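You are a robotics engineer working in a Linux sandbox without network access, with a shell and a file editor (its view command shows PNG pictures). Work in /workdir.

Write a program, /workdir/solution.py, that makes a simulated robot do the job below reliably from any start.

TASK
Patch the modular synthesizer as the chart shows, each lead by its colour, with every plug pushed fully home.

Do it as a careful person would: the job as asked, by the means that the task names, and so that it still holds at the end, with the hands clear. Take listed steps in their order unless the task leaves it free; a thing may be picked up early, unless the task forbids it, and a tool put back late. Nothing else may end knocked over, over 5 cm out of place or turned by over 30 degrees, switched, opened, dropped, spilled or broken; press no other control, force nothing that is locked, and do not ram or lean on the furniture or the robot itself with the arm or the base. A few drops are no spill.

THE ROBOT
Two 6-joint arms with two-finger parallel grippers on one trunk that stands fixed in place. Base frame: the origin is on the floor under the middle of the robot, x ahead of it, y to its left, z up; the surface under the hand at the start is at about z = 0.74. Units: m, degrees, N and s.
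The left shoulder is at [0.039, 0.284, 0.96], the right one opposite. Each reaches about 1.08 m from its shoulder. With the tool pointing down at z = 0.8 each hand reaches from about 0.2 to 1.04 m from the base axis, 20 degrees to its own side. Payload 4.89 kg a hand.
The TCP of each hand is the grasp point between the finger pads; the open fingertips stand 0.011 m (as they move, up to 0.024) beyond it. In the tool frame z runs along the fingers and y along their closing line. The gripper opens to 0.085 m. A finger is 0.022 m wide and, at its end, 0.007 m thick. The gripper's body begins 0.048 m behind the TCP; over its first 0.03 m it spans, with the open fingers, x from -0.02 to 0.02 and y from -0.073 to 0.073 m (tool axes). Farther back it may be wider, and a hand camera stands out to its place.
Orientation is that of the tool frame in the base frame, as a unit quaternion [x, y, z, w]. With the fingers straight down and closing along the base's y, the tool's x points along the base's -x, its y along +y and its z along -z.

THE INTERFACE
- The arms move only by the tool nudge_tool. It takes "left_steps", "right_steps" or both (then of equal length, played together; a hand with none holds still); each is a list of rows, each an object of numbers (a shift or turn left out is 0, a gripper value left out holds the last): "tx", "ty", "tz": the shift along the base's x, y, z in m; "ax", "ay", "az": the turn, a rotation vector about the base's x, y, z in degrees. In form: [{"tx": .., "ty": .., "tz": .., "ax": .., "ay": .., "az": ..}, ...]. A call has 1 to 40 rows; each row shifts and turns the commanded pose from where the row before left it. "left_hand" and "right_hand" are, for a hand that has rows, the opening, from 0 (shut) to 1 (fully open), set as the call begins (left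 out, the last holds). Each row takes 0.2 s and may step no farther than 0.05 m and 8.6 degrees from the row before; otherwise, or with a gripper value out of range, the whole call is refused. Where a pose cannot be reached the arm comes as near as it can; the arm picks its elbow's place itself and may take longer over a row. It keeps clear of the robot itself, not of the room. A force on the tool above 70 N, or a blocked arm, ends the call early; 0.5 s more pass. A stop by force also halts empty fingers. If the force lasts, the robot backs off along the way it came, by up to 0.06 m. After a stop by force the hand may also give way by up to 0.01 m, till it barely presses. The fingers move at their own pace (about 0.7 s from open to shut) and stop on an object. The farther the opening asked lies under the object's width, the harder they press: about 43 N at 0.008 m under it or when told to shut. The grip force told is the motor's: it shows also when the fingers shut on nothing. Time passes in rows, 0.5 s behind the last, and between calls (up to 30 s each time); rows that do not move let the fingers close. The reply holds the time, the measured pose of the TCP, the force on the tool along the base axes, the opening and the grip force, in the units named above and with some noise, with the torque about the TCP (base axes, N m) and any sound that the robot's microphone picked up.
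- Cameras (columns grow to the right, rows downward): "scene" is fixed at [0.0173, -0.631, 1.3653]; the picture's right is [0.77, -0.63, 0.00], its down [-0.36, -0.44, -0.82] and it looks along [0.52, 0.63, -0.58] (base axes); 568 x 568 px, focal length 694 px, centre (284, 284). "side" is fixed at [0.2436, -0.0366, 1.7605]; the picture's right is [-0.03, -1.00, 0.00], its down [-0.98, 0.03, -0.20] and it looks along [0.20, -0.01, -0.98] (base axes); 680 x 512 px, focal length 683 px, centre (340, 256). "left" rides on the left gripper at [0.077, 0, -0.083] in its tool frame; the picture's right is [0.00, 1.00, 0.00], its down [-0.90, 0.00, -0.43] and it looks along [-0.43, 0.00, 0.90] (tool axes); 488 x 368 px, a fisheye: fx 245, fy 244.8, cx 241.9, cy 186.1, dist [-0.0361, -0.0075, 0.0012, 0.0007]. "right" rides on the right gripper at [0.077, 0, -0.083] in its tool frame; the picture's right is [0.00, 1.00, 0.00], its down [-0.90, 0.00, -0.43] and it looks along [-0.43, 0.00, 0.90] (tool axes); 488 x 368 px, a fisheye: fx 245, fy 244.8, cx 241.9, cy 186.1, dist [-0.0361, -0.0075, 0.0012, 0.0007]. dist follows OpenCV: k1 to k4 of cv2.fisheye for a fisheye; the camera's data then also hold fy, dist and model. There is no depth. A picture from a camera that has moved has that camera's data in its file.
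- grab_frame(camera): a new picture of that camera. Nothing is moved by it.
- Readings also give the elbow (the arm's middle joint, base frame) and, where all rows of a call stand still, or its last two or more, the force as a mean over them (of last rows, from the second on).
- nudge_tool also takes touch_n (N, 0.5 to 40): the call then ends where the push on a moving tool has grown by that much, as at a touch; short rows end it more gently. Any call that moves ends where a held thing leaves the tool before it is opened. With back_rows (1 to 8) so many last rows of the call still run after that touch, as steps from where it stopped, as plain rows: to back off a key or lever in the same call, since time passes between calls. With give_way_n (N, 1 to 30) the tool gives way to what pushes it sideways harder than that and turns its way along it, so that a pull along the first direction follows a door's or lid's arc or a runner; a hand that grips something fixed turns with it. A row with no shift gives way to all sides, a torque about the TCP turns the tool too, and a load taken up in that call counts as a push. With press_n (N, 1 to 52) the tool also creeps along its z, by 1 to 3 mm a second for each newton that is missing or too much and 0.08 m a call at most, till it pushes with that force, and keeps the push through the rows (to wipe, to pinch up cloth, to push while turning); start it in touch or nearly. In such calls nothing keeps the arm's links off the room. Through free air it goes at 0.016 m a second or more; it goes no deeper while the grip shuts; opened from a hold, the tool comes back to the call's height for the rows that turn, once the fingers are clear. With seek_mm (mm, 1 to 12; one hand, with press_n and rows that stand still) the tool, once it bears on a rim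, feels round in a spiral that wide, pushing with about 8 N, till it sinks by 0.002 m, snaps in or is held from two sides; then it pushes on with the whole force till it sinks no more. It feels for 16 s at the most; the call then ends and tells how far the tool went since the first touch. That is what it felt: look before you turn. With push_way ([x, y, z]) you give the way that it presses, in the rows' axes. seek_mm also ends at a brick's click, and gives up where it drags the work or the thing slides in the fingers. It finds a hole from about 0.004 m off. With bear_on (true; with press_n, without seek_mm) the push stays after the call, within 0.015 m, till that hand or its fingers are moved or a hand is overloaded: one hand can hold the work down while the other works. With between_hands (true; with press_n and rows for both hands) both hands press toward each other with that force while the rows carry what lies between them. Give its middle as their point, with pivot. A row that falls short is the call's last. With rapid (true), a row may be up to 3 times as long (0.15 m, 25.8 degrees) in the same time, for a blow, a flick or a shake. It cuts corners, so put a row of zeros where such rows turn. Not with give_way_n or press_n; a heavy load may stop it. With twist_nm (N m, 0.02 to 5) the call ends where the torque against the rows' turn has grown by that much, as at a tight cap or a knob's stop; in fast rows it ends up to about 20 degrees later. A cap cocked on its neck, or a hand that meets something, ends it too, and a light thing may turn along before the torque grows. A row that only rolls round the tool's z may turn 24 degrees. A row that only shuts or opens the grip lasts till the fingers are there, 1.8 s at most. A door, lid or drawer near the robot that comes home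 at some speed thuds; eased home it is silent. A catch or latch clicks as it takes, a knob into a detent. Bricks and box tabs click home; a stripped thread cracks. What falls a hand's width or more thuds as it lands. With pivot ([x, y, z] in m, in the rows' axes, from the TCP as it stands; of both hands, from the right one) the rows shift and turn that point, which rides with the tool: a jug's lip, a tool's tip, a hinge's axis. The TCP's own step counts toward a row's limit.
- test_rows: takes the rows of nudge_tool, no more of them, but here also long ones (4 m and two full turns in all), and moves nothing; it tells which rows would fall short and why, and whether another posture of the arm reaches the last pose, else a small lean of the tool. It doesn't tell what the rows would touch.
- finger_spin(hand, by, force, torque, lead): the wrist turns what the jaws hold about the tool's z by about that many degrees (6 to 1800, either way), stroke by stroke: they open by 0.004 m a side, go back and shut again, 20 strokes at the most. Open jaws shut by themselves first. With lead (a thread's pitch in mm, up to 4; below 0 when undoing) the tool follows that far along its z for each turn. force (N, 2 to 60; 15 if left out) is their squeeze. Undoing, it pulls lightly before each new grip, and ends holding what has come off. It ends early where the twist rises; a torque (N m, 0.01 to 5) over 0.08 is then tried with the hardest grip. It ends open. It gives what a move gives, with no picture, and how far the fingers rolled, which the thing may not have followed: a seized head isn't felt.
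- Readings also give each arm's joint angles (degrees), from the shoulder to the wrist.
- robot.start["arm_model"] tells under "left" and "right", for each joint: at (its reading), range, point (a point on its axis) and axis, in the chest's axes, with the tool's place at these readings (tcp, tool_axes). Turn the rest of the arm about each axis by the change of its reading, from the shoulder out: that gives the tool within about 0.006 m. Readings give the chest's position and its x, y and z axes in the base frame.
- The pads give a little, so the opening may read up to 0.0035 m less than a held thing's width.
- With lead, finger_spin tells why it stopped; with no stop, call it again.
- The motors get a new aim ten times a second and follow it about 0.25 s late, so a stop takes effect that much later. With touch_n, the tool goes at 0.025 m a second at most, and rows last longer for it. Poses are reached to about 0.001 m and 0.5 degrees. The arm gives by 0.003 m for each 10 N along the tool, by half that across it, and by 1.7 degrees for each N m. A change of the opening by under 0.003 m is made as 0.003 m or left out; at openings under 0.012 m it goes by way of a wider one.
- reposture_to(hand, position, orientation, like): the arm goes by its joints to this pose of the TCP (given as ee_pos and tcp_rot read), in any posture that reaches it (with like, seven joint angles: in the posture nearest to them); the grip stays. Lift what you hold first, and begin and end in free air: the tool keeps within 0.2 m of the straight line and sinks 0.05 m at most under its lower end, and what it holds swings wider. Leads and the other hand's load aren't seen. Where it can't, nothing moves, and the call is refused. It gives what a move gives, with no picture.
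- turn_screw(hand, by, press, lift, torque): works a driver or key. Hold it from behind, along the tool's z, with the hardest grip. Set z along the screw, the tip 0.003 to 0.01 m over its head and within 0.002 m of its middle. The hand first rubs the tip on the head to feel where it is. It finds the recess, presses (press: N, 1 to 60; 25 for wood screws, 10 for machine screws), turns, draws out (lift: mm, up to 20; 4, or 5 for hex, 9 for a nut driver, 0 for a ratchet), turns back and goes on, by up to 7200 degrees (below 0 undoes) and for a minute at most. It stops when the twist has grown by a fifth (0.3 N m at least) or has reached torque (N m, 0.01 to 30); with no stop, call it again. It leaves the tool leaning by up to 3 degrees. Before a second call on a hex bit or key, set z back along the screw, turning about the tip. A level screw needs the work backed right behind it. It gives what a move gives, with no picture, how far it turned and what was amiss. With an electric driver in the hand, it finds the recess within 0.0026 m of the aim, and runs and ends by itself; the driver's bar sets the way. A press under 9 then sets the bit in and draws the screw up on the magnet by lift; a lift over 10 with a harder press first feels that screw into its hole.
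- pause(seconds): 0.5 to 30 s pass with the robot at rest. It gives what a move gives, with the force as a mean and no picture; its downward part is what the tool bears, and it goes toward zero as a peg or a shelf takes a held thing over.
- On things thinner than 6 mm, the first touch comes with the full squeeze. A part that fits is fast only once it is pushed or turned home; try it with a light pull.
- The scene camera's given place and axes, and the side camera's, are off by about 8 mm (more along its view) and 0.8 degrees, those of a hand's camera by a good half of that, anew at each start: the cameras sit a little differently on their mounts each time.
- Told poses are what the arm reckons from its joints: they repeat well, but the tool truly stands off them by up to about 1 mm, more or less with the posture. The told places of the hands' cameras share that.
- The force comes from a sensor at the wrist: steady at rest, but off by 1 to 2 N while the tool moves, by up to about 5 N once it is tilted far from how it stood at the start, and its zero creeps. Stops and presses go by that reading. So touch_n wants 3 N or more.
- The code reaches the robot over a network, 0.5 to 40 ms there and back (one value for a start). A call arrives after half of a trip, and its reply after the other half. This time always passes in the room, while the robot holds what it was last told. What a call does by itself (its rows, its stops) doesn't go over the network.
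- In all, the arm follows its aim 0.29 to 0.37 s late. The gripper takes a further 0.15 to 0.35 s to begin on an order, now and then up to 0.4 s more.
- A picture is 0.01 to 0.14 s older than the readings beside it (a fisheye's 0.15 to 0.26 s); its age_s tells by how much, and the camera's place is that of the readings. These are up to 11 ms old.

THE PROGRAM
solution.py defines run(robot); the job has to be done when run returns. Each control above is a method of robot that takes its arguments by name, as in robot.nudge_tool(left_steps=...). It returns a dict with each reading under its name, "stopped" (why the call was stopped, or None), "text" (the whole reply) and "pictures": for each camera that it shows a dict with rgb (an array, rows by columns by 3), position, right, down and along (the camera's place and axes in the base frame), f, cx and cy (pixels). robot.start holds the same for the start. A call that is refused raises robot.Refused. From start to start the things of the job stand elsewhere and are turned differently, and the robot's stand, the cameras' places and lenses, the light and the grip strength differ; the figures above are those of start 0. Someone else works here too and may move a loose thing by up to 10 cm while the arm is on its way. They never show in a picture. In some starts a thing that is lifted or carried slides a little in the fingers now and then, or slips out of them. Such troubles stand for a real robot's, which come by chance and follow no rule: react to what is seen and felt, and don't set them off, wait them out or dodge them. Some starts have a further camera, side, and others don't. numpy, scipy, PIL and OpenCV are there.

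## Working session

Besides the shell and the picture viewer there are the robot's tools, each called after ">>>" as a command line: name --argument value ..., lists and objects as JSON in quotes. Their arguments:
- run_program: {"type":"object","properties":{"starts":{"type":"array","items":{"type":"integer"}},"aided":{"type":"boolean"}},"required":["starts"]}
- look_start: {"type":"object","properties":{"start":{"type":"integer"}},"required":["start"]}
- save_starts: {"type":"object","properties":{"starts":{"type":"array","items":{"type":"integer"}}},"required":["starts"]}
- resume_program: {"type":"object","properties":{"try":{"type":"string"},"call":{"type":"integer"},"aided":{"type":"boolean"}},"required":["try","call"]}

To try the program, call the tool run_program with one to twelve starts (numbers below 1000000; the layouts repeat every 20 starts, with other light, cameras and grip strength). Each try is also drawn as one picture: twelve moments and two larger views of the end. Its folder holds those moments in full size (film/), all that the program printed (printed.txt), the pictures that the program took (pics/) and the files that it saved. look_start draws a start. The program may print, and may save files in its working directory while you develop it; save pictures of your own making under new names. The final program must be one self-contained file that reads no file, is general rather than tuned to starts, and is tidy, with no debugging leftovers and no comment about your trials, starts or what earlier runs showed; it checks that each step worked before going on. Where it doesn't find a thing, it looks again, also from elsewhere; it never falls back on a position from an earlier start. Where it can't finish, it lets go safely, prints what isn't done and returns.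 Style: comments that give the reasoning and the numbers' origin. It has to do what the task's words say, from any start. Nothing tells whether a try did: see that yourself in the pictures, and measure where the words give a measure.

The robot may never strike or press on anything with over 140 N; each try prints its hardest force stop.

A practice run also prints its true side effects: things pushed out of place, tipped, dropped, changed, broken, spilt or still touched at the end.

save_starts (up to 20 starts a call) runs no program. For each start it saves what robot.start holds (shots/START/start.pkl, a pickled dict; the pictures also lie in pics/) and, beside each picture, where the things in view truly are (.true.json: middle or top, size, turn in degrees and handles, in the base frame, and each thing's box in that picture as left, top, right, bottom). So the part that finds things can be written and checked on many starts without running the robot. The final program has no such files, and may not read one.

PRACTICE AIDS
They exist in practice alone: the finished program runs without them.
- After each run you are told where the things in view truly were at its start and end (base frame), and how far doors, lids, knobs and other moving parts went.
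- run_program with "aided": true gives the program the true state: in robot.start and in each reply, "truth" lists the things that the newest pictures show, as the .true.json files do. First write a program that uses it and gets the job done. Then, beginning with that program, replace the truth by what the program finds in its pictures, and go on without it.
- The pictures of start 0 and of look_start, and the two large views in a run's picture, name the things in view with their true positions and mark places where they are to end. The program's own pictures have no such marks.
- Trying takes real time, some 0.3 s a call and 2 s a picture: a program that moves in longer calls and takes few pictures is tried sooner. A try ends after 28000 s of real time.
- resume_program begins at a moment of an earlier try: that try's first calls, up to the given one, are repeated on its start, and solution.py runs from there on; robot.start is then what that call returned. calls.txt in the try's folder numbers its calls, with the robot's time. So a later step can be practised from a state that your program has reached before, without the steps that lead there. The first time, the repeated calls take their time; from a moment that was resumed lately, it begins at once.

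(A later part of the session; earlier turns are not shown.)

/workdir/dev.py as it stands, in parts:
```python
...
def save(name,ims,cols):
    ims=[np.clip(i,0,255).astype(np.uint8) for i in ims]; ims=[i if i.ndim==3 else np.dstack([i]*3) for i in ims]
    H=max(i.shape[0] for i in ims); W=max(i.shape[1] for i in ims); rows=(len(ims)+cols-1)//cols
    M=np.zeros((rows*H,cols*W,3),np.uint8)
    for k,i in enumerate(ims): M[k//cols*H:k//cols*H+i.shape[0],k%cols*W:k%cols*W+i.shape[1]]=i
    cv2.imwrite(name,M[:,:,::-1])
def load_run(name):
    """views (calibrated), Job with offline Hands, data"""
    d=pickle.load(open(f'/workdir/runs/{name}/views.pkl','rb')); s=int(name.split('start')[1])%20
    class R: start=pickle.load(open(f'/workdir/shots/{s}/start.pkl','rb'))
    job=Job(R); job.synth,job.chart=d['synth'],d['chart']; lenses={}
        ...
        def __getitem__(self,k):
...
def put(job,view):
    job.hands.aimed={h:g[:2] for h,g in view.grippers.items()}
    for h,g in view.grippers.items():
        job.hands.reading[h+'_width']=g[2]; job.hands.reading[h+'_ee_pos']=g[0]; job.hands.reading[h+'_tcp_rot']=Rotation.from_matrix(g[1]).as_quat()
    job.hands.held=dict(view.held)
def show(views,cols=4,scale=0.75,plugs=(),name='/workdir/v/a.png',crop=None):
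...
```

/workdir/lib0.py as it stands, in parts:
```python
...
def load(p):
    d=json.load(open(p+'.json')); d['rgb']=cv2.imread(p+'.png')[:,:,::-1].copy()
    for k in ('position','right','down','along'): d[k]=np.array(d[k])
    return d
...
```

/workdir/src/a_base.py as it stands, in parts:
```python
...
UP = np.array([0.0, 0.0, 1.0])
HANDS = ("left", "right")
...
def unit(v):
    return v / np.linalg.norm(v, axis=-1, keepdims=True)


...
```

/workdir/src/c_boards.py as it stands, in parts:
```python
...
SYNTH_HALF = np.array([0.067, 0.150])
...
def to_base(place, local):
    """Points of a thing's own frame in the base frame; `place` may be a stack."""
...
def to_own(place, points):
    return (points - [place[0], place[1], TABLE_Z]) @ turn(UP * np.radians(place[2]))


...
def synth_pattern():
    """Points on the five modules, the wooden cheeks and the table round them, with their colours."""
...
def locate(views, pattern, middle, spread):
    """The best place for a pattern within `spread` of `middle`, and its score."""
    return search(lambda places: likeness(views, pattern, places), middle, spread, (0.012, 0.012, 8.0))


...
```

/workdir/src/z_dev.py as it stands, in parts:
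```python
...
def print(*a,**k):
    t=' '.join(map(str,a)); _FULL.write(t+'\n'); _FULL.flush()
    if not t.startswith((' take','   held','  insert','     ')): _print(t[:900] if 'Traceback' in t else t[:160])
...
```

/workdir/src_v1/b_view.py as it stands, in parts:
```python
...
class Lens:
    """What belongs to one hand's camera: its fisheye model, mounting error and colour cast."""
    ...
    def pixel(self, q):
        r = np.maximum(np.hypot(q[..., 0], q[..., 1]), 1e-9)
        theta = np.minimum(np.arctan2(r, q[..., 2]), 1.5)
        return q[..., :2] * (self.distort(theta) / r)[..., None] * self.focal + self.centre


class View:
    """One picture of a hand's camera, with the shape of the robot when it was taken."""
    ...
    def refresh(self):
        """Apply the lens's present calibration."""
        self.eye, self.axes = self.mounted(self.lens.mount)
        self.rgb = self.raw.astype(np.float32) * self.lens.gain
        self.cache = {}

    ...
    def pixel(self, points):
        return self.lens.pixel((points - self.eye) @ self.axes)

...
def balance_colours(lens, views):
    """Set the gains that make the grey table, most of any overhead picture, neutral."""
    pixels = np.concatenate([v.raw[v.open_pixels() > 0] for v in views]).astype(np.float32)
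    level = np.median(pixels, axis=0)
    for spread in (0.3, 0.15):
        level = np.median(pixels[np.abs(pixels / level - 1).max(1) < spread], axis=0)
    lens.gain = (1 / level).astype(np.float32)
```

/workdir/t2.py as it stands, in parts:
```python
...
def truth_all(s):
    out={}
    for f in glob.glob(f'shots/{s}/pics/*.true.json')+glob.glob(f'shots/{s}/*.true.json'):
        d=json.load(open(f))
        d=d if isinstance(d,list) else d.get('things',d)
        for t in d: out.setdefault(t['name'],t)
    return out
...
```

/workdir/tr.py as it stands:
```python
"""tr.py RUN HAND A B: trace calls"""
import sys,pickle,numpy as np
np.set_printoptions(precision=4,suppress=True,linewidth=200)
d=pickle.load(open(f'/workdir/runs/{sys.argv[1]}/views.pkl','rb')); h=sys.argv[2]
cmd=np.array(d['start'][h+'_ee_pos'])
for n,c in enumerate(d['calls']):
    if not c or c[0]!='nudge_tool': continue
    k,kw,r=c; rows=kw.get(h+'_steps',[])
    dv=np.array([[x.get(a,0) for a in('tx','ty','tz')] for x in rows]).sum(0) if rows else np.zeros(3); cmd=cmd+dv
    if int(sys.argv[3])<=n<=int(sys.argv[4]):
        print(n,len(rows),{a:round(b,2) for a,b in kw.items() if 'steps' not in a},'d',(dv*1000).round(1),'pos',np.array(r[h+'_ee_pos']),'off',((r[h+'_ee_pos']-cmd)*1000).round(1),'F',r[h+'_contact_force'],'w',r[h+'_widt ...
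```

>>> run_program --starts '[1,2,3,4,5]' --aided true

```text
start 1: the program ran to its end; ended at 756 s after 534 calls; force stops 0; side effects: ms green lead b is still touched; ms blue lead is still touched; picture: runs/022_start1/film.png
truly, at the start (base frame, m): yellow lead middle [0.378, 0.285, 0.743]; yellow plug middle [0.278, 0.27, 0.746], turned -70.0 degrees; yellow plug middle [0.291, 0.233, 0.746], turned -70.0 degrees; green lead middle [0.348, -0.086, 0.743]; green plug middle [0.249, -0.109, 0.746], turned -66.0 degrees; green plug middle [0.265, -0.146, 0.746], turned -66.0 degrees; red lead middle [0.517, 0.339, 0.743]; red plug middle [0.424, 0.38, 0.746], turned -103.0 degrees; red plug middle [0.415, 0.341, 0.746], turned -103.0 degrees; blue lead middle [0.413, -0.241, 0.743]; blue plug middle [0.342, -0.168, 0.746], turned -124.0 degrees; blue plug middle [0.32, -0.201, 0.746], turned -124.0 degrees; orange lead middle [0.331, 0.023, 0.743]; orange plug middle [0.313, 0.123, 0.746], turned -159.0 degrees; orange plug middle [0.276, 0.109, 0.746], turned -159.0 degrees; polish bottle middle [0.545, 0.475, 0.795], turned -75.0 degrees
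truly, at the end (base frame, m): yellow lead middle [0.378, 0.285, 0.743]; yellow plug middle [0.278, 0.27, 0.746], turned -70.0 degrees; yellow plug middle [0.291, 0.233, 0.746], turned -70.0 degrees; green lead middle [0.514, 0.118, 0.905]; green plug middle [0.459, 0.189, 0.803], turned 176.0 degrees; green plug middle [0.482, 0.053, 0.936], turned -63.0 degrees; red lead middle [0.523, 0.088, 0.824]; red plug middle [0.466, 0.134, 0.802], turned -100.0 degrees; red plug middle [0.479, 0.022, 0.803], turned 3.0 degrees; blue lead middle [0.479, 0.022, 0.894]; blue plug middle [0.486, -0.033, 0.803], turned 48.0 degrees; blue plug middle [0.473, 0.078, 0.803], turned 86.0 degrees; orange lead middle [0.331, 0.023, 0.743]; orange plug middle [0.313, 0.123, 0.746], turned -159.0 degrees; orange plug middle [0.276, 0.109, 0.746], turned -159.0 degrees; modular synthesizer middle [0.478, 0.079, 0.772], turned -83.0 degrees
red lead: saw no red plug hanging
blue lead: the blue plug did not go into its jack
   [call 383 ['heard: pop']]
green lead: no room for both hands over the panel
green lead: no room for both hands over the panel
green lead: no room for both hands over the panel
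green lead: no room for both hands over the panel
green lead: no room for both hands over the panel
green lead: no room for both hands over the panel
green lead: no room for both hands over the panel
green lead: no room for both hands over the panel
green lead: no room for both hands over the panel
Traceback Traceback (most recent call last):
  File "solution.py", line 1449, in run
    try: _run(spy)
         ~~~~^^^^^
  File "solution.py", line 1373, in run
    job.patch(colour, jacks)
    ~~~~~~~~~^^^^^^^^^^^^^^^
  File "solution.py", line 1349, in patch
    raise Trouble(f"gave up on the {colour} lead")
<run_path>.Trouble: gave up on the green lead

seated 5 pecks 25 takes 7
calls 534 tests 113 views 83 cpu 45 t 756.2

start 2: the program ran to its end; ended at 1586 s after 1088 calls; force stops 0; side effects: none; picture: runs/022_start2/film.png
truly, at the start (base frame, m): yellow lead middle [0.529, 0.167, 0.743]; yellow plug middle [0.429, 0.148, 0.746], turned -68.0 degrees; yellow plug middle [0.444, 0.111, 0.746], turned -68.0 degrees; green lead middle [0.446, -0.352, 0.743]; green plug middle [0.348, -0.382, 0.746], turned -61.0 degrees; green plug middle [0.368, -0.417, 0.746], turned -61.0 degrees; red lead middle [0.398, 0.194, 0.743]; red plug middle [0.303, 0.157, 0.746], turned -57.0 degrees; red plug middle [0.325, 0.123, 0.746], turned -57.0 degrees; blue lead middle [0.565, -0.351, 0.743]; blue plug middle [0.479, -0.297, 0.746], turned -110.0 degrees; blue plug middle [0.465, -0.335, 0.746], turned -110.0 degrees; orange lead middle [0.369, -0.165, 0.743]; orange plug middle [0.39, -0.066, 0.746], turned 179.0 degrees; orange plug middle [0.35, -0.065, 0.746], turned 179.0 degrees; orange block middle [0.575, -0.56, 0.785], turned -80.0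 degrees
truly, at the end (base frame, m): yellow lead middle [0.511, 0.006, 0.866]; yellow plug middle [0.458, 0.001, 0.802], turned -93.0 degrees; yellow plug middle [0.478, -0.051, 0.803], turned 48.0 degrees; green lead middle [0.539, -0.033, 0.872]; green plug middle [0.497, -0.104, 0.803], turned -49.0 degrees; green plug middle [0.496, 0.015, 0.803], turned 155.0 degrees; red lead middle [0.57, -0.078, 0.882]; red plug middle [0.554, -0.143, 0.803], turned 103.0 degrees; red plug middle [0.515, -0.037, 0.803], turned -94.0 degrees; blue lead middle [0.576, -0.126, 0.886]; blue plug middle [0.573, -0.195, 0.803], turned -51.0 degrees; blue plug middle [0.535, -0.09, 0.803], turned 132.0 degrees; orange lead middle [0.58, -0.193, 0.85]; orange plug middle [0.516, -0.156, 0.803], turned 136.0 degrees; orange plug middle [0.535, -0.209, 0.803], turned -54.0 degrees; modular synthesizer middle [0.539, -0.088, 0.772], turned -70.0 degrees
blue lead: the blue plug did not go into its jack
green lead: the green plug did not go into its jack
green lead: the green plug did not go into its jack
green lead: the green plug did not go into its jack
green lead: the green plug did not go into its jack
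green lead: the green plug did not go into its jack
seated 10 pecks 94 takes 11
calls 1088 tests 168 views 127 cpu 61 t 1585.7

start 3: the program ran to its end; ended at 608 s after 439 calls; force stops 0; side effects: ms green lead b is still touched; picture: runs/022_start3/film.png
truly, at the start (base frame, m): yellow lead middle [0.496, 0.279, 0.743]; yellow plug middle [0.399, 0.307, 0.746], turned -95.0 degrees; yellow plug middle [0.395, 0.267, 0.746], turned -95.0 degrees; green lead middle [0.524, -0.266, 0.743]; green plug middle [0.426, -0.239, 0.746], turned -94.0 degrees; green plug middle [0.423, -0.279, 0.746], turned -94.0 degrees; red lead middle [0.362, 0.22, 0.743]; red plug middle [0.26, 0.225, 0.746], turned -81.0 degrees; red plug middle [0.266, 0.185, 0.746], turned -81.0 degrees; blue lead middle [0.368, -0.13, 0.743]; blue plug middle [0.269, -0.106, 0.746], turned -92.0 degrees; blue plug middle [0.268, -0.146, 0.746], turned -92.0 degrees; orange lead middle [0.333, 0.011, 0.743]; orange plug middle [0.349, 0.112, 0.746], turned -177.0 degrees; orange plug middle [0.309, 0.11, 0.746], turned -177.0 degrees; polish bottle middle [0.545, 0.425, 0.795], turned -75.0 degrees
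truly, at the end (base frame, m): yellow lead middle [0.496, 0.279, 0.743]; yellow plug middle [0.399, 0.307, 0.746], turned -95.0 degrees; yellow plug middle [0.395, 0.267, 0.746], turned -95.0 degrees; green lead middle [0.469, 0.062, 0.905]; green plug middle [0.439, 0.147, 0.803], turned 156.0 degrees; green plug middle [0.419, 0.009, 0.936], turned -82.0 degrees; red lead middle [0.464, 0.035, 0.818]; red plug middle [0.428, 0.092, 0.803], turned -117.0 degrees; red plug middle [0.406, -0.017, 0.803], turned -5.0 degrees; blue lead middle [0.445, -0.02, 0.818]; blue plug middle [0.417, 0.037, 0.803], turned 110.0 degrees; blue plug middle [0.395, -0.072, 0.803], turned 45.0 degrees; orange lead middle [0.319, -0.006, 0.743]; orange plug middle [0.349, 0.105, 0.746], turned 177.0 degrees; orange plug middle [0.259, 0.077, 0.746], turned -165.0 degrees; modular synthesizer middle [0.422, 0.036, 0.772], turned -101.0 degrees
   MOVED v49 [  0.4243   0.0352 -12.9334]
   [call 268 ['heard: pop']]
   [call 270 stopped: stopped in row 11 (right hand): the held thing left the tool; the commanded pose is now the measured one]
blue lead: the plug slipped out of the right hand
green lead: no room for both hands over the panel
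green lead: no room for both hands over the panel
green lead: no room for both hands over the panel
green lead: no room for both hands over the panel
green lead: no room for both hands over the panel
green lead: no room for both hands over the panel
green lead: no room for both hands over the panel
green lead: no room for both hands over the panel
green lead: no room for both hands over the panel
Traceback Traceback (most recent call last):
  File "solution.py", line 1449, in run
    try: _run(spy)
         ~~~~^^^^^
  File "solution.py", line 1373, in run
    job.patch(colour, jacks)
    ~~~~~~~~~^^^^^^^^^^^^^^^
  File "solution.py", line 1349, in patch
    raise Trouble(f"gave up on the {colour} lead")
<run_path>.Trouble: gave up on the green lead

seated 5 pecks 12 takes 7
calls 439 tests 101 views 77 cpu 42 t 607.6

start 4: the program ran to its end; ended at 2024 s after 1406 calls; force stops 0; side effects: ms yellow lead a is still touched; ms yellow lead b is still touched; picture: runs/022_start4/film.png
truly, at the start (base frame, m): yellow lead middle [0.45, 0.166, 0.743]; yellow plug middle [0.352, 0.192, 0.746], turned -94.0 degrees; yellow plug middle [0.35, 0.152, 0.746], turned -94.0 degrees; green lead middle [0.587, -0.34, 0.743]; green plug middle [0.512, -0.271, 0.746], turned -121.0 degrees; green plug middle [0.491, -0.305, 0.746], turned -121.0 degrees; red lead middle [0.603, 0.294, 0.743]; red plug middle [0.504, 0.317, 0.746], turned -91.0 degrees; red plug middle [0.503, 0.277, 0.746], turned -91.0 degrees; blue lead middle [0.472, -0.175, 0.743]; blue plug middle [0.369, -0.181, 0.746], turned -67.0 degrees; blue plug middle [0.384, -0.217, 0.746], turned -67.0 degrees; orange lead middle [0.407, -0.005, 0.743]; orange plug middle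 [0.376, 0.091, 0.746], turned -151.0 degrees; orange plug middle [0.341, 0.072, 0.746], turned -151.0 degrees; modular synthesizer middle [0.559, 0.006, 0.772], turned -86.0 degrees
truly, at the end (base frame, m): yellow lead middle [0.535, 0.014, 0.913]; yellow plug middle [0.477, 0.087, 0.819], turned -176.0 degrees; yellow plug middle [0.506, -0.046, 0.935], turned 14.0 degrees; green lead middle [0.461, 0.024, 0.863]; green plug middle [0.493, -0.02, 0.803], turned 50.0 degrees; green plug middle [0.502, 0.099, 0.803], turned 154.0 degrees; red lead middle [0.578, 0.004, 0.869]; red plug middle [0.547, -0.063, 0.803], turned 68.0 degrees; red plug middle [0.517, 0.045, 0.803], turned -96.0 degrees; blue lead middle [0.595, -0.061, 0.851]; blue plug middle [0.532, -0.009, 0.803], turned 160.0 degrees; blue plug middle [0.561, -0.117, 0.803], turned -47.0 degrees; orange lead middle [0.518, -0.102, 0.897]; orange plug middle [0.523, -0.128, 0.803], turned 59.0 degrees; orange plug middle [0.508, -0.073, 0.803], turned -104.0 degrees; modular synthesizer middle [0.537, -0.008, 0.772], turned -75.0 degrees
green lead: saw no green plug hanging
   MOVED v108 [ 5.43700e-01 -7.00000e-03  1.51307e+01]
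yellow lead: the yellow plug did not go into its jack
yellow lead: the yellow plug did not go into its jack
yellow lead: the yellow plug did not go into its jack
yellow lead: the yellow plug did not go into its jack
yellow lead: the yellow plug did not go into its jack
yellow lead: the yellow plug did not go into its jack
yellow lead: the yellow plug did not go into its jack
yellow lead: the yellow plug did not go into its jack
Traceback Traceback (most recent call last):
  File "solution.py", line 1449, in run
    try: _run(spy)
         ~~~~^^^^^
  File "solution.py", line 1373, in run
    job.patch(colour, jacks)
    ~~~~~~~~~^^^^^^^^^^^^^^^
  File "solution.py", line 1349, in patch
    raise Trouble(f"gave up on the {colour} lead")
<run_path>.Trouble: gave up on the yellow lead

seated 8 pecks 160 takes 12
calls 1406 tests 184 views 129 cpu 64 t 2023.9

start 5: the program ran to its end; ended at 469 s after 358 calls; force stops 0; side effects: ms green lead b is still touched; picture: runs/022_start5/film.png
truly, at the start (base frame, m): yellow lead middle [0.37, 0.261, 0.744]; yellow plug middle [0.271, 0.24, 0.746], turned -68.0 degrees; yellow plug middle [0.285, 0.203, 0.746], turned -67.0 degrees; green lead middle [0.497, -0.238, 0.743]; green plug middle [0.398, -0.262, 0.746], turned -65.0 degrees; green plug middle [0.415, -0.298, 0.746], turned -65.0 degrees; red lead middle [0.399, 0.32, 0.744]; red plug middle [0.299, 0.347, 0.746], turned -95.0 degrees; red plug middle [0.3, 0.309, 0.746], turned -94.0 degrees; blue lead middle [0.531, -0.163, 0.743]; blue plug middle [0.431, -0.149, 0.746], turned -87.0 degrees; blue plug middle [0.433, -0.188, 0.746], turned -87.0 degrees; orange lead middle [0.289, 0.03, 0.743]; orange plug middle [0.304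, 0.131, 0.746], turned -178.0 degrees; orange plug middle [0.264, 0.129, 0.746], turned -178.0 degrees; polish bottle middle [0.545, 0.425, 0.795], turned -75.0 degrees
truly, at the end (base frame, m): yellow lead middle [0.372, 0.281, 0.744]; yellow plug middle [0.286, 0.233, 0.746], turned 110.0 degrees; yellow plug middle [0.302, 0.217, 0.748], turned 142.0 degrees; green lead middle [0.5, 0.064, 0.906]; green plug middle [0.459, 0.142, 0.803], turned 169.0 degrees; green plug middle [0.455, 0.004, 0.934], turned -74.0 degrees; red lead middle [0.502, 0.026, 0.867]; red plug middle [0.448, -0.025, 0.803], turned 58.0 degrees; red plug middle [0.455, 0.086, 0.803], turned -126.0 degrees; blue lead middle [0.499, -0.034, 0.863]; blue plug middle [0.452, 0.03, 0.803], turned 167.0 degrees; blue plug middle [0.444, -0.081, 0.803], turned -70.0 degrees; orange lead middle [0.289, 0.03, 0.743]; orange plug middle [0.304, 0.131, 0.746], turned -178.0 degrees; orange plug middle [0.264, 0.129, 0.746], turned -178.0 degrees; modular synthesizer middle [0.457, 0.03, 0.772], turned -94.0 degrees
green lead: no room for both hands over the panel
green lead: no room for both hands over the panel
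green lead: no room for both hands over the panel
green lead: no room for both hands over the panel
green lead: no room for both hands over the panel
green lead: no room for both hands over the panel
green lead: no room for both hands over the panel
green lead: no room for both hands over the panel
green lead: no room for both hands over the panel
Traceback Traceback (most recent call last):
  File "solution.py", line 1449, in run
    try: _run(spy)
         ~~~~^^^^^
  File "solution.py", line 1373, in run
    job.patch(colour, jacks)
    ~~~~~~~~~^^^^^^^^^^^^^^^
  File "solution.py", line 1349, in patch
    raise Trouble(f"gave up on the {colour} lead")
<run_path>.Trouble: gave up on the green lead

seated 5 pecks 5 takes 6
calls 358 tests 105 views 68 cpu 40 t 467.2
```

```bash
cd /workdir && cat > lg.py <<'EOF'
"""lg.py RUN [from [to]]: compact log"""
import sys,re
L=open(f'/workdir/runs/{sys.argv[1]}/log.txt').read().split('\n'); out=[]
for l in L:
    m=re.match(r' +(-?[\d.]+) mm (True|False)',l)
    if m: out[-1]+=' '+m[1]+('!' if m[2]=='True' else '')
    elif out and l==out[-1]: continue
    elif not l.startswith(('  File','    ~','    try','    job','    raise','         ~')): out.append(re.sub(r' +',' ',l).replace('before err','b'))
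a=int(sys.argv[2]) if len(sys.argv)>2 else 0; b=int(sys.argv[3]) if len(sys.argv)>3 else None
for k,l in list(enumerate(out))[a:b]: print(k,l[:200])
EOF
python3 lg.py 022_start1 0 26; echo; python3 lg.py 022_start3 6 24
```

```text
0  take c87 v27 red left [0.413 0.383 0.746] 0.99 err [-0.4 0.3 0. ] tilt 90/90 cost -0.90 slant 45 skew 0
1 red lead: saw no red plug hanging
2  take c134 v35 red right [ 0.381 -0.022 0.937] 0.98 err [ 0. 0.6 -0.1] tilt 4/4 cost -1.26 slant 45 skew 0
3  held v36 [ 7.1 -0.3 33.5] slant 46.0 score 0.99 err [-1.1 0.5 0.6] tilt 1/1 | b [-0.2 0.6 0.6] tilt 0/1
4  insert c143 left (1, 'rear') 17.5!
5  held v38 [10.6 -0.5 28.8] slant 48.0 score 0.86 err [-0.6 -0.4 1.2] tilt 3/2 | b [-0.5 0.2 0.3] tilt 0/2
6  insert c168 right (3, 'rear') 13.2!
7  take c217 v49 blue right [ 0.334 -0.163 0.746] 0.99 err [ 0.6 -0.7 0. ] tilt 90/90 cost -0.73 slant 45 skew 10
8  take c241 v53 blue left [ 0.411 -0.01 0.951] 0.86 err [ 0.8 -0.8 1.3] tilt 9/3 cost -1.26 slant 45 skew 0
9  held v54 [13.1 0.1 28. ] slant 52.0 score 0.83 err [-0.3 0.5 0.1] tilt 7/6 | b [ 1.5 -0.1 0.6] tilt 0/6
10  insert c250 left (2, 'rear') 13.4!
11  held v56 [ 6.9 0.3 35. ] slant 45.0 score 0.80 err [-0.1 -1. 0.6] tilt 0/4 | b [-0.1 -1.4 1.5] tilt 0/4
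12  insert c273 right (4, 'rear') -0.6 -0.8 -0.6 -0.6 -0.4 -0.4 -0.6 -0.4 -0.2 -0.1 0.1 0.3 0.3 0.5 0.3 0.7 0.9 1.5 2.2
13 blue lead: the blue plug did not go into its jack
14  held v58 [ 9.9 -0.1 28.4] slant 66.1 score 0.80 err [ 0.2 -0. 0.6] tilt 21/20 | b [ 2.7 1.6 -0.8] tilt 0/20
15  [call 383 ['heard: pop']]
16  take c401 v62 blue right [ 0.347 -0.016 0.965] 0.98 err [-0.5 0.4 0.1] tilt 33/33 cost -1.26 slant 45 skew 0
17  held v63 [11.4 0.3 30.5] slant 46.0 score 0.77 err [-0.6 0.1 1. ] tilt 1/1 | b [-0.7 -0.2 1.9] tilt 0/1
18  insert c410 left (2, 'rear') 13.0!
19  held v65 [11.1 -0.5 29.5] slant 47.0 score 0.74 err [-0.1 -0.2 0.3] tilt 2/2 | b [0. 0.4 0.3] tilt 0/2
20  insert c433 right (4, 'rear') 14.8!
21  take c482 v76 green right [ 0.256 -0.15 0.746] 0.99 err [0.9 0.2 0. ] tilt 90/90 cost -0.90 slant 45 skew 0
22  take c506 v80 green left [0.392 0.018 0.94 ] 0.87 err [ 0.1 -0.3 1.2] tilt 6/3 cost -1.26 slant 45 skew 0
23  held v81 [13.6 -0.5 28.8] slant 51.0 score 0.74 err [-0.7 0. 0.7] tilt 6/6 | b [1.3 0.1 2. ] tilt 0/6
24  insert c515 left (0, 'rear') 13.4!
25 green lead: no room for both hands over the panel

6  take c190 v44 blue right [ 0.257 -0.147 0.746] 0.99 err [-0.8 -1.1 0. ] tilt 90/90 cost -0.73 slant 45 skew 10
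7  take c214 v48 blue left [0.407 0.032 0.93 ] 0.83 err [0.7 1. 2.7] tilt 17/12 cost -0.95 slant 45 skew 0
8  MOVED v49 [ 0.4243 0.0352 -12.9334]
9  held v49 [11.4 0.2 27.5] slant 49.0 score 0.89 err [-0.3 1.5 0.2] tilt 4/3 | b [ 1.1 0.8 -1. ] tilt 0/3
10  insert c224 left (2, 'rear') 0.3 0.7 0.5 15.6!
11  held v51 [10.6 -0.7 23.5] slant 87.1 score 0.76 err [ 0.2 -0. 0.2] tilt 42/43 | b [ 3.6 1.1 -1.7] tilt 0/43
12  [call 268 ['heard: pop']]
13  [call 270 stopped: stopped in row 11 (right hand): the held thing left the tool; the commanded pose is now the measured one]
14 blue lead: the plug slipped out of the right hand
15  take c293 v57 blue right [ 0.352 -0.027 0.949] 0.75 err [-0.7 -0.2 -0.3] tilt 32/31 cost -1.26 slant 45 skew 0
16  held v58 [12.1 0.2 30. ] slant 48.0 score 0.88 err [0. 0.6 0.5] tilt 3/2 | b [0.3 0.2 1.5] tilt 0/2
17  insert c302 left (2, 'rear') 15.5!
18  held v60 [ 9.9 -0.3 31.3] slant 45.0 score 0.77 err [ 0.6 -0.4 -0.4] tilt 0/1 | b [-0.8 -0.4 -0. ] tilt 0/1
19  insert c326 right (4, 'rear') 18.5!
20  take c376 v71 green right [ 0.412 -0.279 0.746] 0.99 err [-0.3 -0.6 0. ] tilt 90/90 cost -0.73 slant 45 skew 10
21  take c396 v74 green left [0.395 0.02 0.939] 0.97 err [ 1.7 -0.8 0.7] tilt 2/4 cost -1.26 slant 45 skew 0
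22  held v75 [15.4 -0.1 26.8] slant 51.0 score 0.81 err [-0.4 1.2 0.8] tilt 6/4 | b [ 3.5 -1.1 1.9] tilt 0/4
23  insert c405 left (0, 'rear') 0.7 -0.4 -0.4 13.6!
```

```bash
cd /workdir && cat > sy.py <<'EOF'
import sys,pickle,numpy as np
for run in sys.argv[1:]:
    d=pickle.load(open(f'/workdir/runs/{run}/views.pkl','rb')); ev=[]
    for i,e in enumerate(d['log']):
        for t in e['truth'] or []:
            if 'synth' in t['name']: ev.append((e['call'],'T%d'%i,tuple(t['centre'][:2])+(t['yaw']+90,)))
    for n,s in d['snaps']: ev.append((n+0.5,'E',tuple(np.round(s['job']['synth'],4)[:2])+(round(s['job']['synth'][2],1),)))
    last={}; print(run,end=': ')
    for n,k,v in sorted(ev):
        if last.get(k[0])!=v: print('c%d'%n,k,'%.4f %.4f %.1f'%v,end=' | '); last[k[0]]=v
    print()
EOF
python3 sy.py 022_start{1,2,3,4,5}
```

```text
022_start1: c17 T4 0.4780 0.0790 7.0 | c58 E 0.4770 0.0784 7.0 | c93 E 0.4770 0.0786 7.1 | c164 E 0.4767 0.0785 7.1 | c188 E 0.4768 0.0785 7.1 | c223 E 0.4769 0.0785 7.1 | c269 E 0.4766 0.0787 7.1 | c378 E 0.4765 0.0787 7.1 | c429 E 0.4765 0.0786 7.1 | c453 E 0.4766 0.0785 7.1 | c488 E 0.4769 0.0788 7.1 | c534 E 0.4769 0.0785 7.1 | 
022_start2: c17 T4 0.5390 -0.0880 20.0 | c58 E 0.5376 -0.0884 20.3 | c93 E 0.5374 -0.0884 20.3 | c137 E 0.5372 -0.0885 20.3 | c160 E 0.5372 -0.0885 20.2 | c195 E 0.5375 -0.0887 20.3 | c243 E 0.5373 -0.0887 20.3 | c267 E 0.5373 -0.0888 20.3 | c290 E 0.5371 -0.0886 20.3 | c325 E 0.5375 -0.0886 20.3 | c452 E 0.5372 -0.0885 20.3 | c556 E 0.5373 -0.0885 20.3 | c660 E 0.5374 -0.0887 20.3 | c664 E 0.5374 -0.0888 20.3 | c710 E 0.5373 -0.0886 20.4 | c798 E 0.5377 -0.0885 20.2 | c834 E 0.5376 -0.0886 20.1 | c859 E 0.5377 -0.0883 20.2 | c894 E 0.5378 -0.0883 20.2 | c942 E 0.5371 -0.0886 20.2 | c967 E 0.5376 -0.0886 20.1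 | c1002 E 0.5377 -0.0886 20.0 | c1047 E 0.5373 -0.0887 20.1 | 
022_start3: c17 T4 0.4430 0.0250 -1.0 | c58 E 0.4424 0.0245 -1.2 | c93 E 0.4429 0.0254 -1.1 | c137 E 0.4424 0.0251 -1.1 | c196 E 0.4428 0.0253 -1.1 | c206 T45 0.4220 0.0360 -11.0 | c259 E 0.4243 0.0352 -12.9 | c263 E 0.4216 0.0362 -11.7 | c322 E 0.4208 0.0364 -11.5 | c347 E 0.4210 0.0365 -11.5 | c382 E 0.4210 0.0369 -11.5 | c439 E 0.4207 0.0365 -11.4 | 
022_start4: c17 T4 0.5590 0.0060 4.0 | c58 E 0.5578 0.0061 4.2 | c93 E 0.5575 0.0051 4.2 | c138 E 0.5573 0.0055 4.2 | c164 E 0.5573 0.0057 4.2 | c199 E 0.5574 0.0051 4.2 | c243 E 0.5575 0.0055 4.2 | c269 E 0.5574 0.0057 4.2 | c304 E 0.5575 0.0050 4.2 | c406 E 0.5572 0.0056 4.2 | c431 E 0.5573 0.0054 4.2 | c466 E 0.5574 0.0052 4.2 | c510 E 0.5576 0.0057 4.2 | c533 E 0.5573 0.0055 4.1 | c568 E 0.5572 0.0050 4.1 | c578 T105 0.5370 -0.0070 15.0 | c591 E 0.5437 -0.0070 15.1 | c703 T115 0.5370 -0.0080 15.0 | 
022_start5: c17 T4 0.4570 0.0300 -4.0 | c58 E 0.4561 0.0294 -4.0 | c93 E 0.4560 0.0297 -3.9 | c136 E 0.4556 0.0299 -3.9 | c159 E 0.4557 0.0298 -3.9 | c194 E 0.4559 0.0295 -3.9 | c236 E 0.4557 0.0299 -3.9 | c259 E 0.4556 0.0298 -3.9 | c294 E 0.4559 0.0298 -3.8 | c340 E 0.4555 0.0299 -3.9 | 
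```

```bash
cd /workdir && python3 tr.py 022_start4 left 562 574 | cut -c1-150;  python3 tr.py 022_start3 right 190 202 | cut -c1-150; cat > t8.py <<'EOF'
exec(open('dev.py').read())
vs,job=load_run('022_start4'); V=[vs[i] for i in (101,102,104)]; print([(v.index,v.call) for v in vs[99:107]])
vs,job=load_run('022_start3'); V+=[vs[i] for i in (41,42,44)]
show(V,3,0.85)
EOF
python3 t8.py
```

```text
564 4 {'left_hand': 0.35} d [-74.3  -0.9  -9.9] pos [0.3705 0.191  0.8112] off [0.4 0.1 0.5] F [1.6, -0.7, -1.0] w 0.0302  
566 12 {'touch_n': 8} d [  0.   0. -45.] pos [0.3701 0.191  0.7656] off [-0.   0.1 -0.1] F [1.1, -0.8, -0.5] w 0.0302  
567 6 {'left_hand': 0.0} d [0. 0. 0.] pos [0.3701 0.191  0.7656] off [-0.   0.1 -0.1] F [1.3, -0.9, -0.4] w 0.0119  
568 6 {} d [ 0.  0. 50.] pos [0.3706 0.191  0.815 ] off [ 0.5  0.1 -0.7] F [1.3, -0.9, -1.6] w 0.0119  
570 0 {} d [0. 0. 0.] pos [0.3706 0.191  0.815 ] off [ 0.5  0.1 -0.7] F [1.2, -0.9, -1.6] w 0.0119  
572 11 {} d [  0.    0.  344.3] pos [0.3698 0.1907 1.1599] off [-0.3 -0.2 -0.1] F [1.2, -0.6, -1.3] w 0.0119  
574 15 {} d [  17.1 -160.9   60. ] pos [0.3875 0.0297 1.2196] off [ 0.3 -0.3 -0.4] F [0.5, -0.6, 0.3] w 0.0119  
192 5 {'right_hand': 0.35} d [-77.  -44.8  -9. ] pos [ 0.2847 -0.1505  0.8115] off [-0.4  0.   0.8] F [0.1, 1.9, -1.1] w 0.03  
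194 12 {'touch_n': 8} d [  0.   0. -45.] pos [ 0.2849 -0.1504  0.7659] off [-0.2  0.1  0.2] F [0.5, 0.9, -0.7] w 0.03  
195 6 {'right_hand': 0.0} d [0. 0. 0.] pos [ 0.285  -0.1504  0.7659] off [-0.1  0.1  0.2] F [0.5, 0.3, -0.7] w 0.012  
196 6 {} d [ 0.  0. 50.] pos [ 0.2851 -0.1505  0.8157] off [0. 0. 0.] F [-0.2, 1.1, -1.4] w 0.012  
198 0 {} d [0. 0. 0.] pos [ 0.2851 -0.1505  0.8156] off [ 0.   0.  -0.1] F [0.0, 1.2, -1.4] w 0.012  
200 11 {} d [  0.    0.  344.3] pos [ 0.2849 -0.1504  1.1601] off [-0.2  0.1  0.1] F [0.1, 1.6, -0.8] w 0.0116  
202 16 {} d [ 64.9 120.5  60. ] pos [ 0.3499 -0.0299  1.2199] off [-0.1  0.1 -0.1] F [0.3, 0.0, 1.4] w 0.0116  
[(99, 550), (100, 551), (101, 556), (102, 559), (103, 562), (104, 565), (105, 578), (106, 582)]
```

View /workdir/v/a.png

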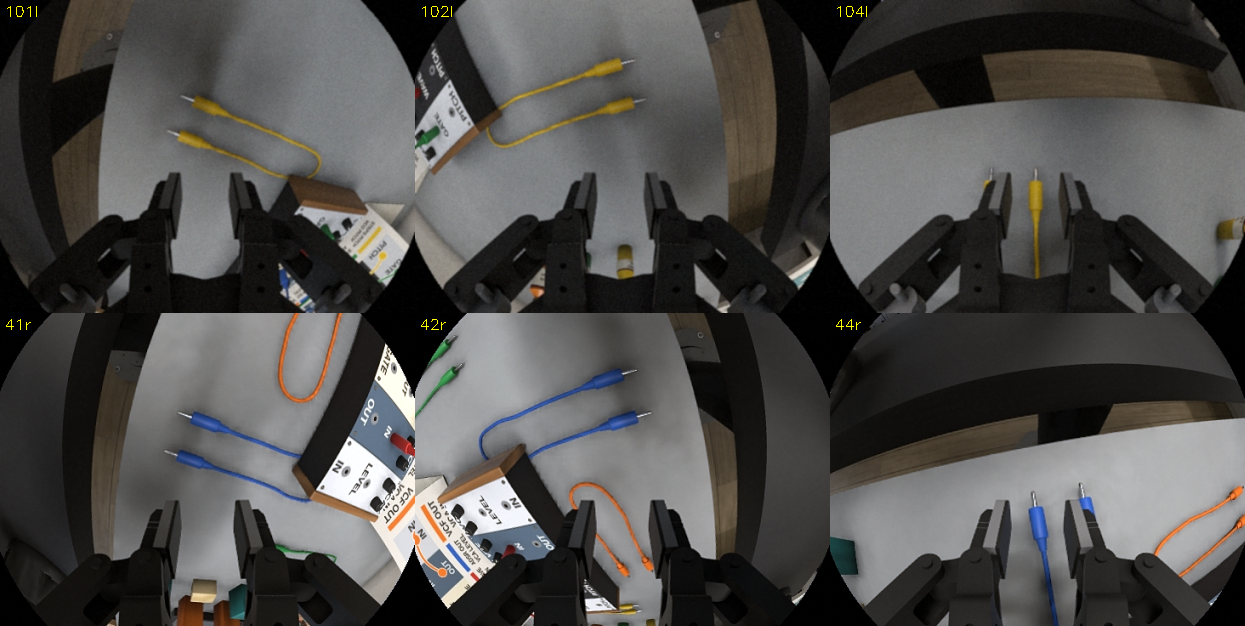

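```bash
cd /workdir && cat > t8.py <<'EOF'
exec(open('dev.py').read())
ims=[]
for run in ('022_start3','022_start4','022_start1'):
    vs,job=load_run(run)
    seen=[]
    for i in range(len(vs)):
        for t in list.__getitem__(vs,i)['truth'] if isinstance(list.__getitem__(vs,i),dict) else vs[i].truth:
            if 'synth' in t['name']:
                k={a:b for a,b in t.items() if a not in('box','name')}
                if k not in seen: seen.append(k); print(run,i,k)
vs,job=load_run('022_start3')
c=to_base([0.443,0.025,-1],[-0.067,-0.14,0.0])
for i in (41,42,43,38,39):
    v=vs[i]; ims.append(cv2.resize(cv2.getRectSubPix(np.clip((v.rgb*0.6)**0.6*255,0,255).astype(np.uint8),(110,110),tuple(map(float,v.pixel(c)))),None,fx=3,fy=3,interpolation=cv2.INTER_CUBIC))
p=pickle.load(open('shots/3/start.pkl','rb'))['pictures']['scene']; q=(c-p['position'])@np.array([p['right'],p['down'],p['along']]).T
ims[-2]=cv2.resize(cv2.getRectSubPix(np.clip((p['rgb']/255.)**0.5*300,0,255).astype(np.uint8),(110,110),(float(p['cx']+p['f']*q[0]/q[2]),float(p['cy']+p['f']*q[1]/q[2]))),None,fx=3,fy=3,interpolation=cv2.INTER_CUBIC)
save('v/a.png',ims[:4],4)
EOF
python3 t8.py
```

```text
022_start3 4 {'centre': [0.443, 0.025, 0.772], 'size': [0.3, 0.134, 0.064], 'yaw': -91.0, 'tilt': 0, 'foot_top_z': [0.74, 0.805]}
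022_start3 45 {'centre': [0.422, 0.036, 0.772], 'size': [0.3, 0.134, 0.064], 'yaw': -101.0, 'tilt': 0, 'foot_top_z': [0.74, 0.805]}
022_start3 51 {'centre': [0.422, 0.036, 0.772], 'size': [0.3, 0.134, 0.064], 'yaw': -101.0, 'tilt': 0, 'foot_top_z': [0.74, 0.804]}
022_start4 4 {'centre': [0.559, 0.006, 0.772], 'size': [0.3, 0.134, 0.064], 'yaw': -86.0, 'tilt': 0, 'foot_top_z': [0.74, 0.804]}
022_start4 105 {'centre': [0.537, -0.007, 0.772], 'size': [0.3, 0.134, 0.064], 'yaw': -75.0, 'tilt': 0, 'foot_top_z': [0.74, 0.804]}
022_start4 115 {'centre': [0.537, -0.008, 0.772], 'size': [0.3, 0.134, 0.064], 'yaw': -75.0, 'tilt': 0, 'foot_top_z': [0.74, 0.804]}
022_start1 4 {'centre': [0.478, 0.079, 0.772], 'size': [0.3, 0.134, 0.064], 'yaw': -83.0, 'tilt': 0, 'foot_top_z': [0.74, 0.804]}
```

View /workdir/v/a.png

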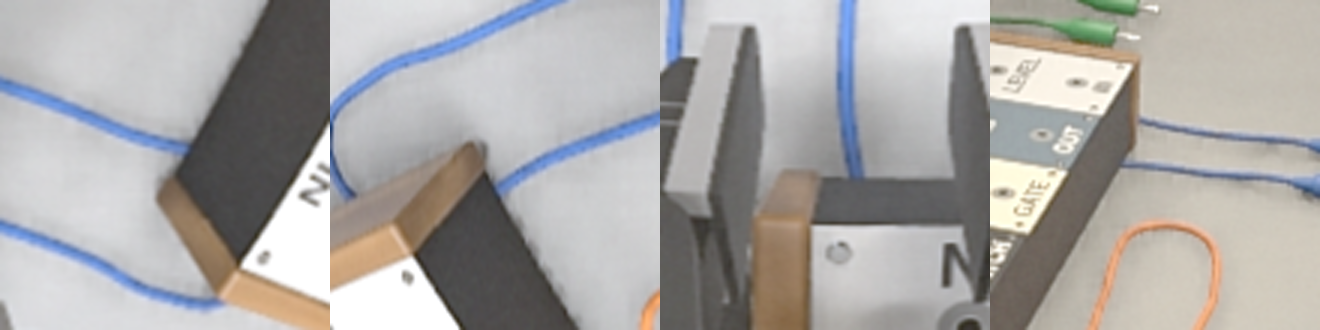

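```bash
cd /workdir && cat > lay.py <<'EOF'
exec(open('dev.py').read())
def layout(s):
    T={}
    for f in glob.glob(f'shots/{s}/pics/*.true.json'):
        J=json.load(open(f)); J=J if isinstance(J,list) else J.get('things',J)
        for t in J: T[t['name'],tuple(t['centre'])]=t
    return list(T.values())
ims=[]
for s in range(20):
    T=layout(s); st=pickle.load(open(f'shots/{s}/start.pkl','rb'))
    sy=[t for t in T if 'synth' in t['name']]
    if sy: place=np.array(sy[0]['centre'][:2]+[sy[0]['yaw']+90.])
    else:
        V=[]
        for h in HANDS:
            L=Lens(st['pictures'][h]); v=View(h,st['pictures'][h],L,{k:(np.array(st[k+'_ee_pos']),Rotation.from_quat(st[k+'_tcp_rot']).as_matrix(),0.085) for k in HANDS},np.zeros((0,4))); balance_colours(L,[v]); v.refresh(); V.append(v)
        place,sc=locate(V,synth_pattern(),(0.55,0,0),(0.15,0.2,32))
    im=np.full((150,240,3),200,np.uint8); px=lambda P:np.stack([120-P[...,1]*240,(0.78-P[...,0])*240],-1).round().astype(np.int32)
    cv2.fillPoly(im,[px(to_base(place,np.array([[-1,-1,0],[-1,1,0],[1,1,0],[1,-1,0]])*[0.067,0.15,0]))],(90,90,90))
    out=[]; curves={}
    for c,rgb in dict(red=(220,0,0),orange=(255,130,0),yellow=(230,220,0),green=(0,150,0),blue=(0,0,255)).items():
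        P=[np.array(t['centre']) for t in T if t['name']==c+' plug']; Ld=[np.array(t['centre']) for t in T if t['name']==c+' lead']
        if len(P)!=2 or not Ld: out.append(c+'?'); continue
        m=(P[0]+P[1])/2; a=unit(P[0]-P[1]); b=np.cross(UP,a); b*=np.sign(b@(Ld[0]-m))
        t=np.linspace(-0.025,0.16,60)[:,None]; ang=np.linspace(0,np.pi,20)[:,None]
        U=np.concatenate([P[0]+t*b,m+0.16*b+0.02*(np.cos(ang)*a+np.sin(ang)*b),(P[1]+t*b)[::-1]]); curves[c]=U
        ins=(np.abs(to_own(place,U)[:,:2])<SYNTH_HALF+0.002).all(1)
        if ins.any(): out.append('%s under %dmm'%(c,ins.sum()*3.1))
        cv2.polylines(im,[px(U)],False,rgb,1)
        for p in P: cv2.line(im,tuple(map(int,px(p-0.02*b))),tuple(map(int,px(p+0.015*b))),rgb,3)
    for c in curves:
        for e in curves:
            if c<e and cKDTree(curves[c]).query(curves[e])[0].min()<0.004: out.append(c+'x'+e)
    print(s,place.round(3),'' if sy else 'est',out); cv2.putText(im,str(s),(2,14),0,0.5,(0,0,0)); im[:,-1]=0; im[-1]=0; ims.append(im)
save('v/a.png',ims,5)
EOF
python3 lay.py
```

```text
0 [ 0.499 -0.028 13.   ] est ['blue under 52mm']
1 [0.486 0.07  8.   ] est []
2 [ 0.54  -0.087 21.   ] est ['bluexgreen']
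3 [ 0.45  0.03 -2.  ] est ['blue under 77mm']
4 [0.559 0.006 4.   ]  ['yellow under 55mm', 'blue under 71mm']
5 [ 0.457  0.029 -6.   ] est []
6 [ 0.559  0.054 -1.   ] est ['yellow under 15mm', 'blue under 167mm', 'bluexgreen']
7 [ 0.576 -0.034  5.   ] est ['orange under 65mm', 'redxyellow', 'bluexgreen']
8 [ 0.59   0.044 -1.   ] est ['yellow under 21mm', 'blue under 12mm']
9 [ 0.594  0.068 -5.   ] est ['greenxorange', 'bluexorange', 'bluexgreen']
10 [ 0.54  -0.108 -2.   ] est ['orange under 71mm', 'blue under 65mm', 'redxyellow', 'bluexorange']
11 [0.582 0.12  2.   ] est ['blue under 18mm', 'redxyellow', 'bluexorange']
12 [ 0.542 -0.06   1.   ] est ['redxyellow', 'bluexorange']
13 [0.516 0.112 7.   ] est []
14 [ 0.596 -0.024  2.   ] est ['blue under 68mm']
15 [ 0.645  0.13  -1.   ] est []
16 [0.532 0.02  3.   ] est ['yellow under 6mm', 'bluexgreen']
17 [ 0.474  0.009 -4.   ] est ['yellow under 201mm', 'bluexorange']
18 [ 0.447  0.07  -9.   ] est ['orange under 52mm', 'yellow under 77mm']
19 [ 0.469  0.016 -2.   ] est ['yellow under 15mm']
```

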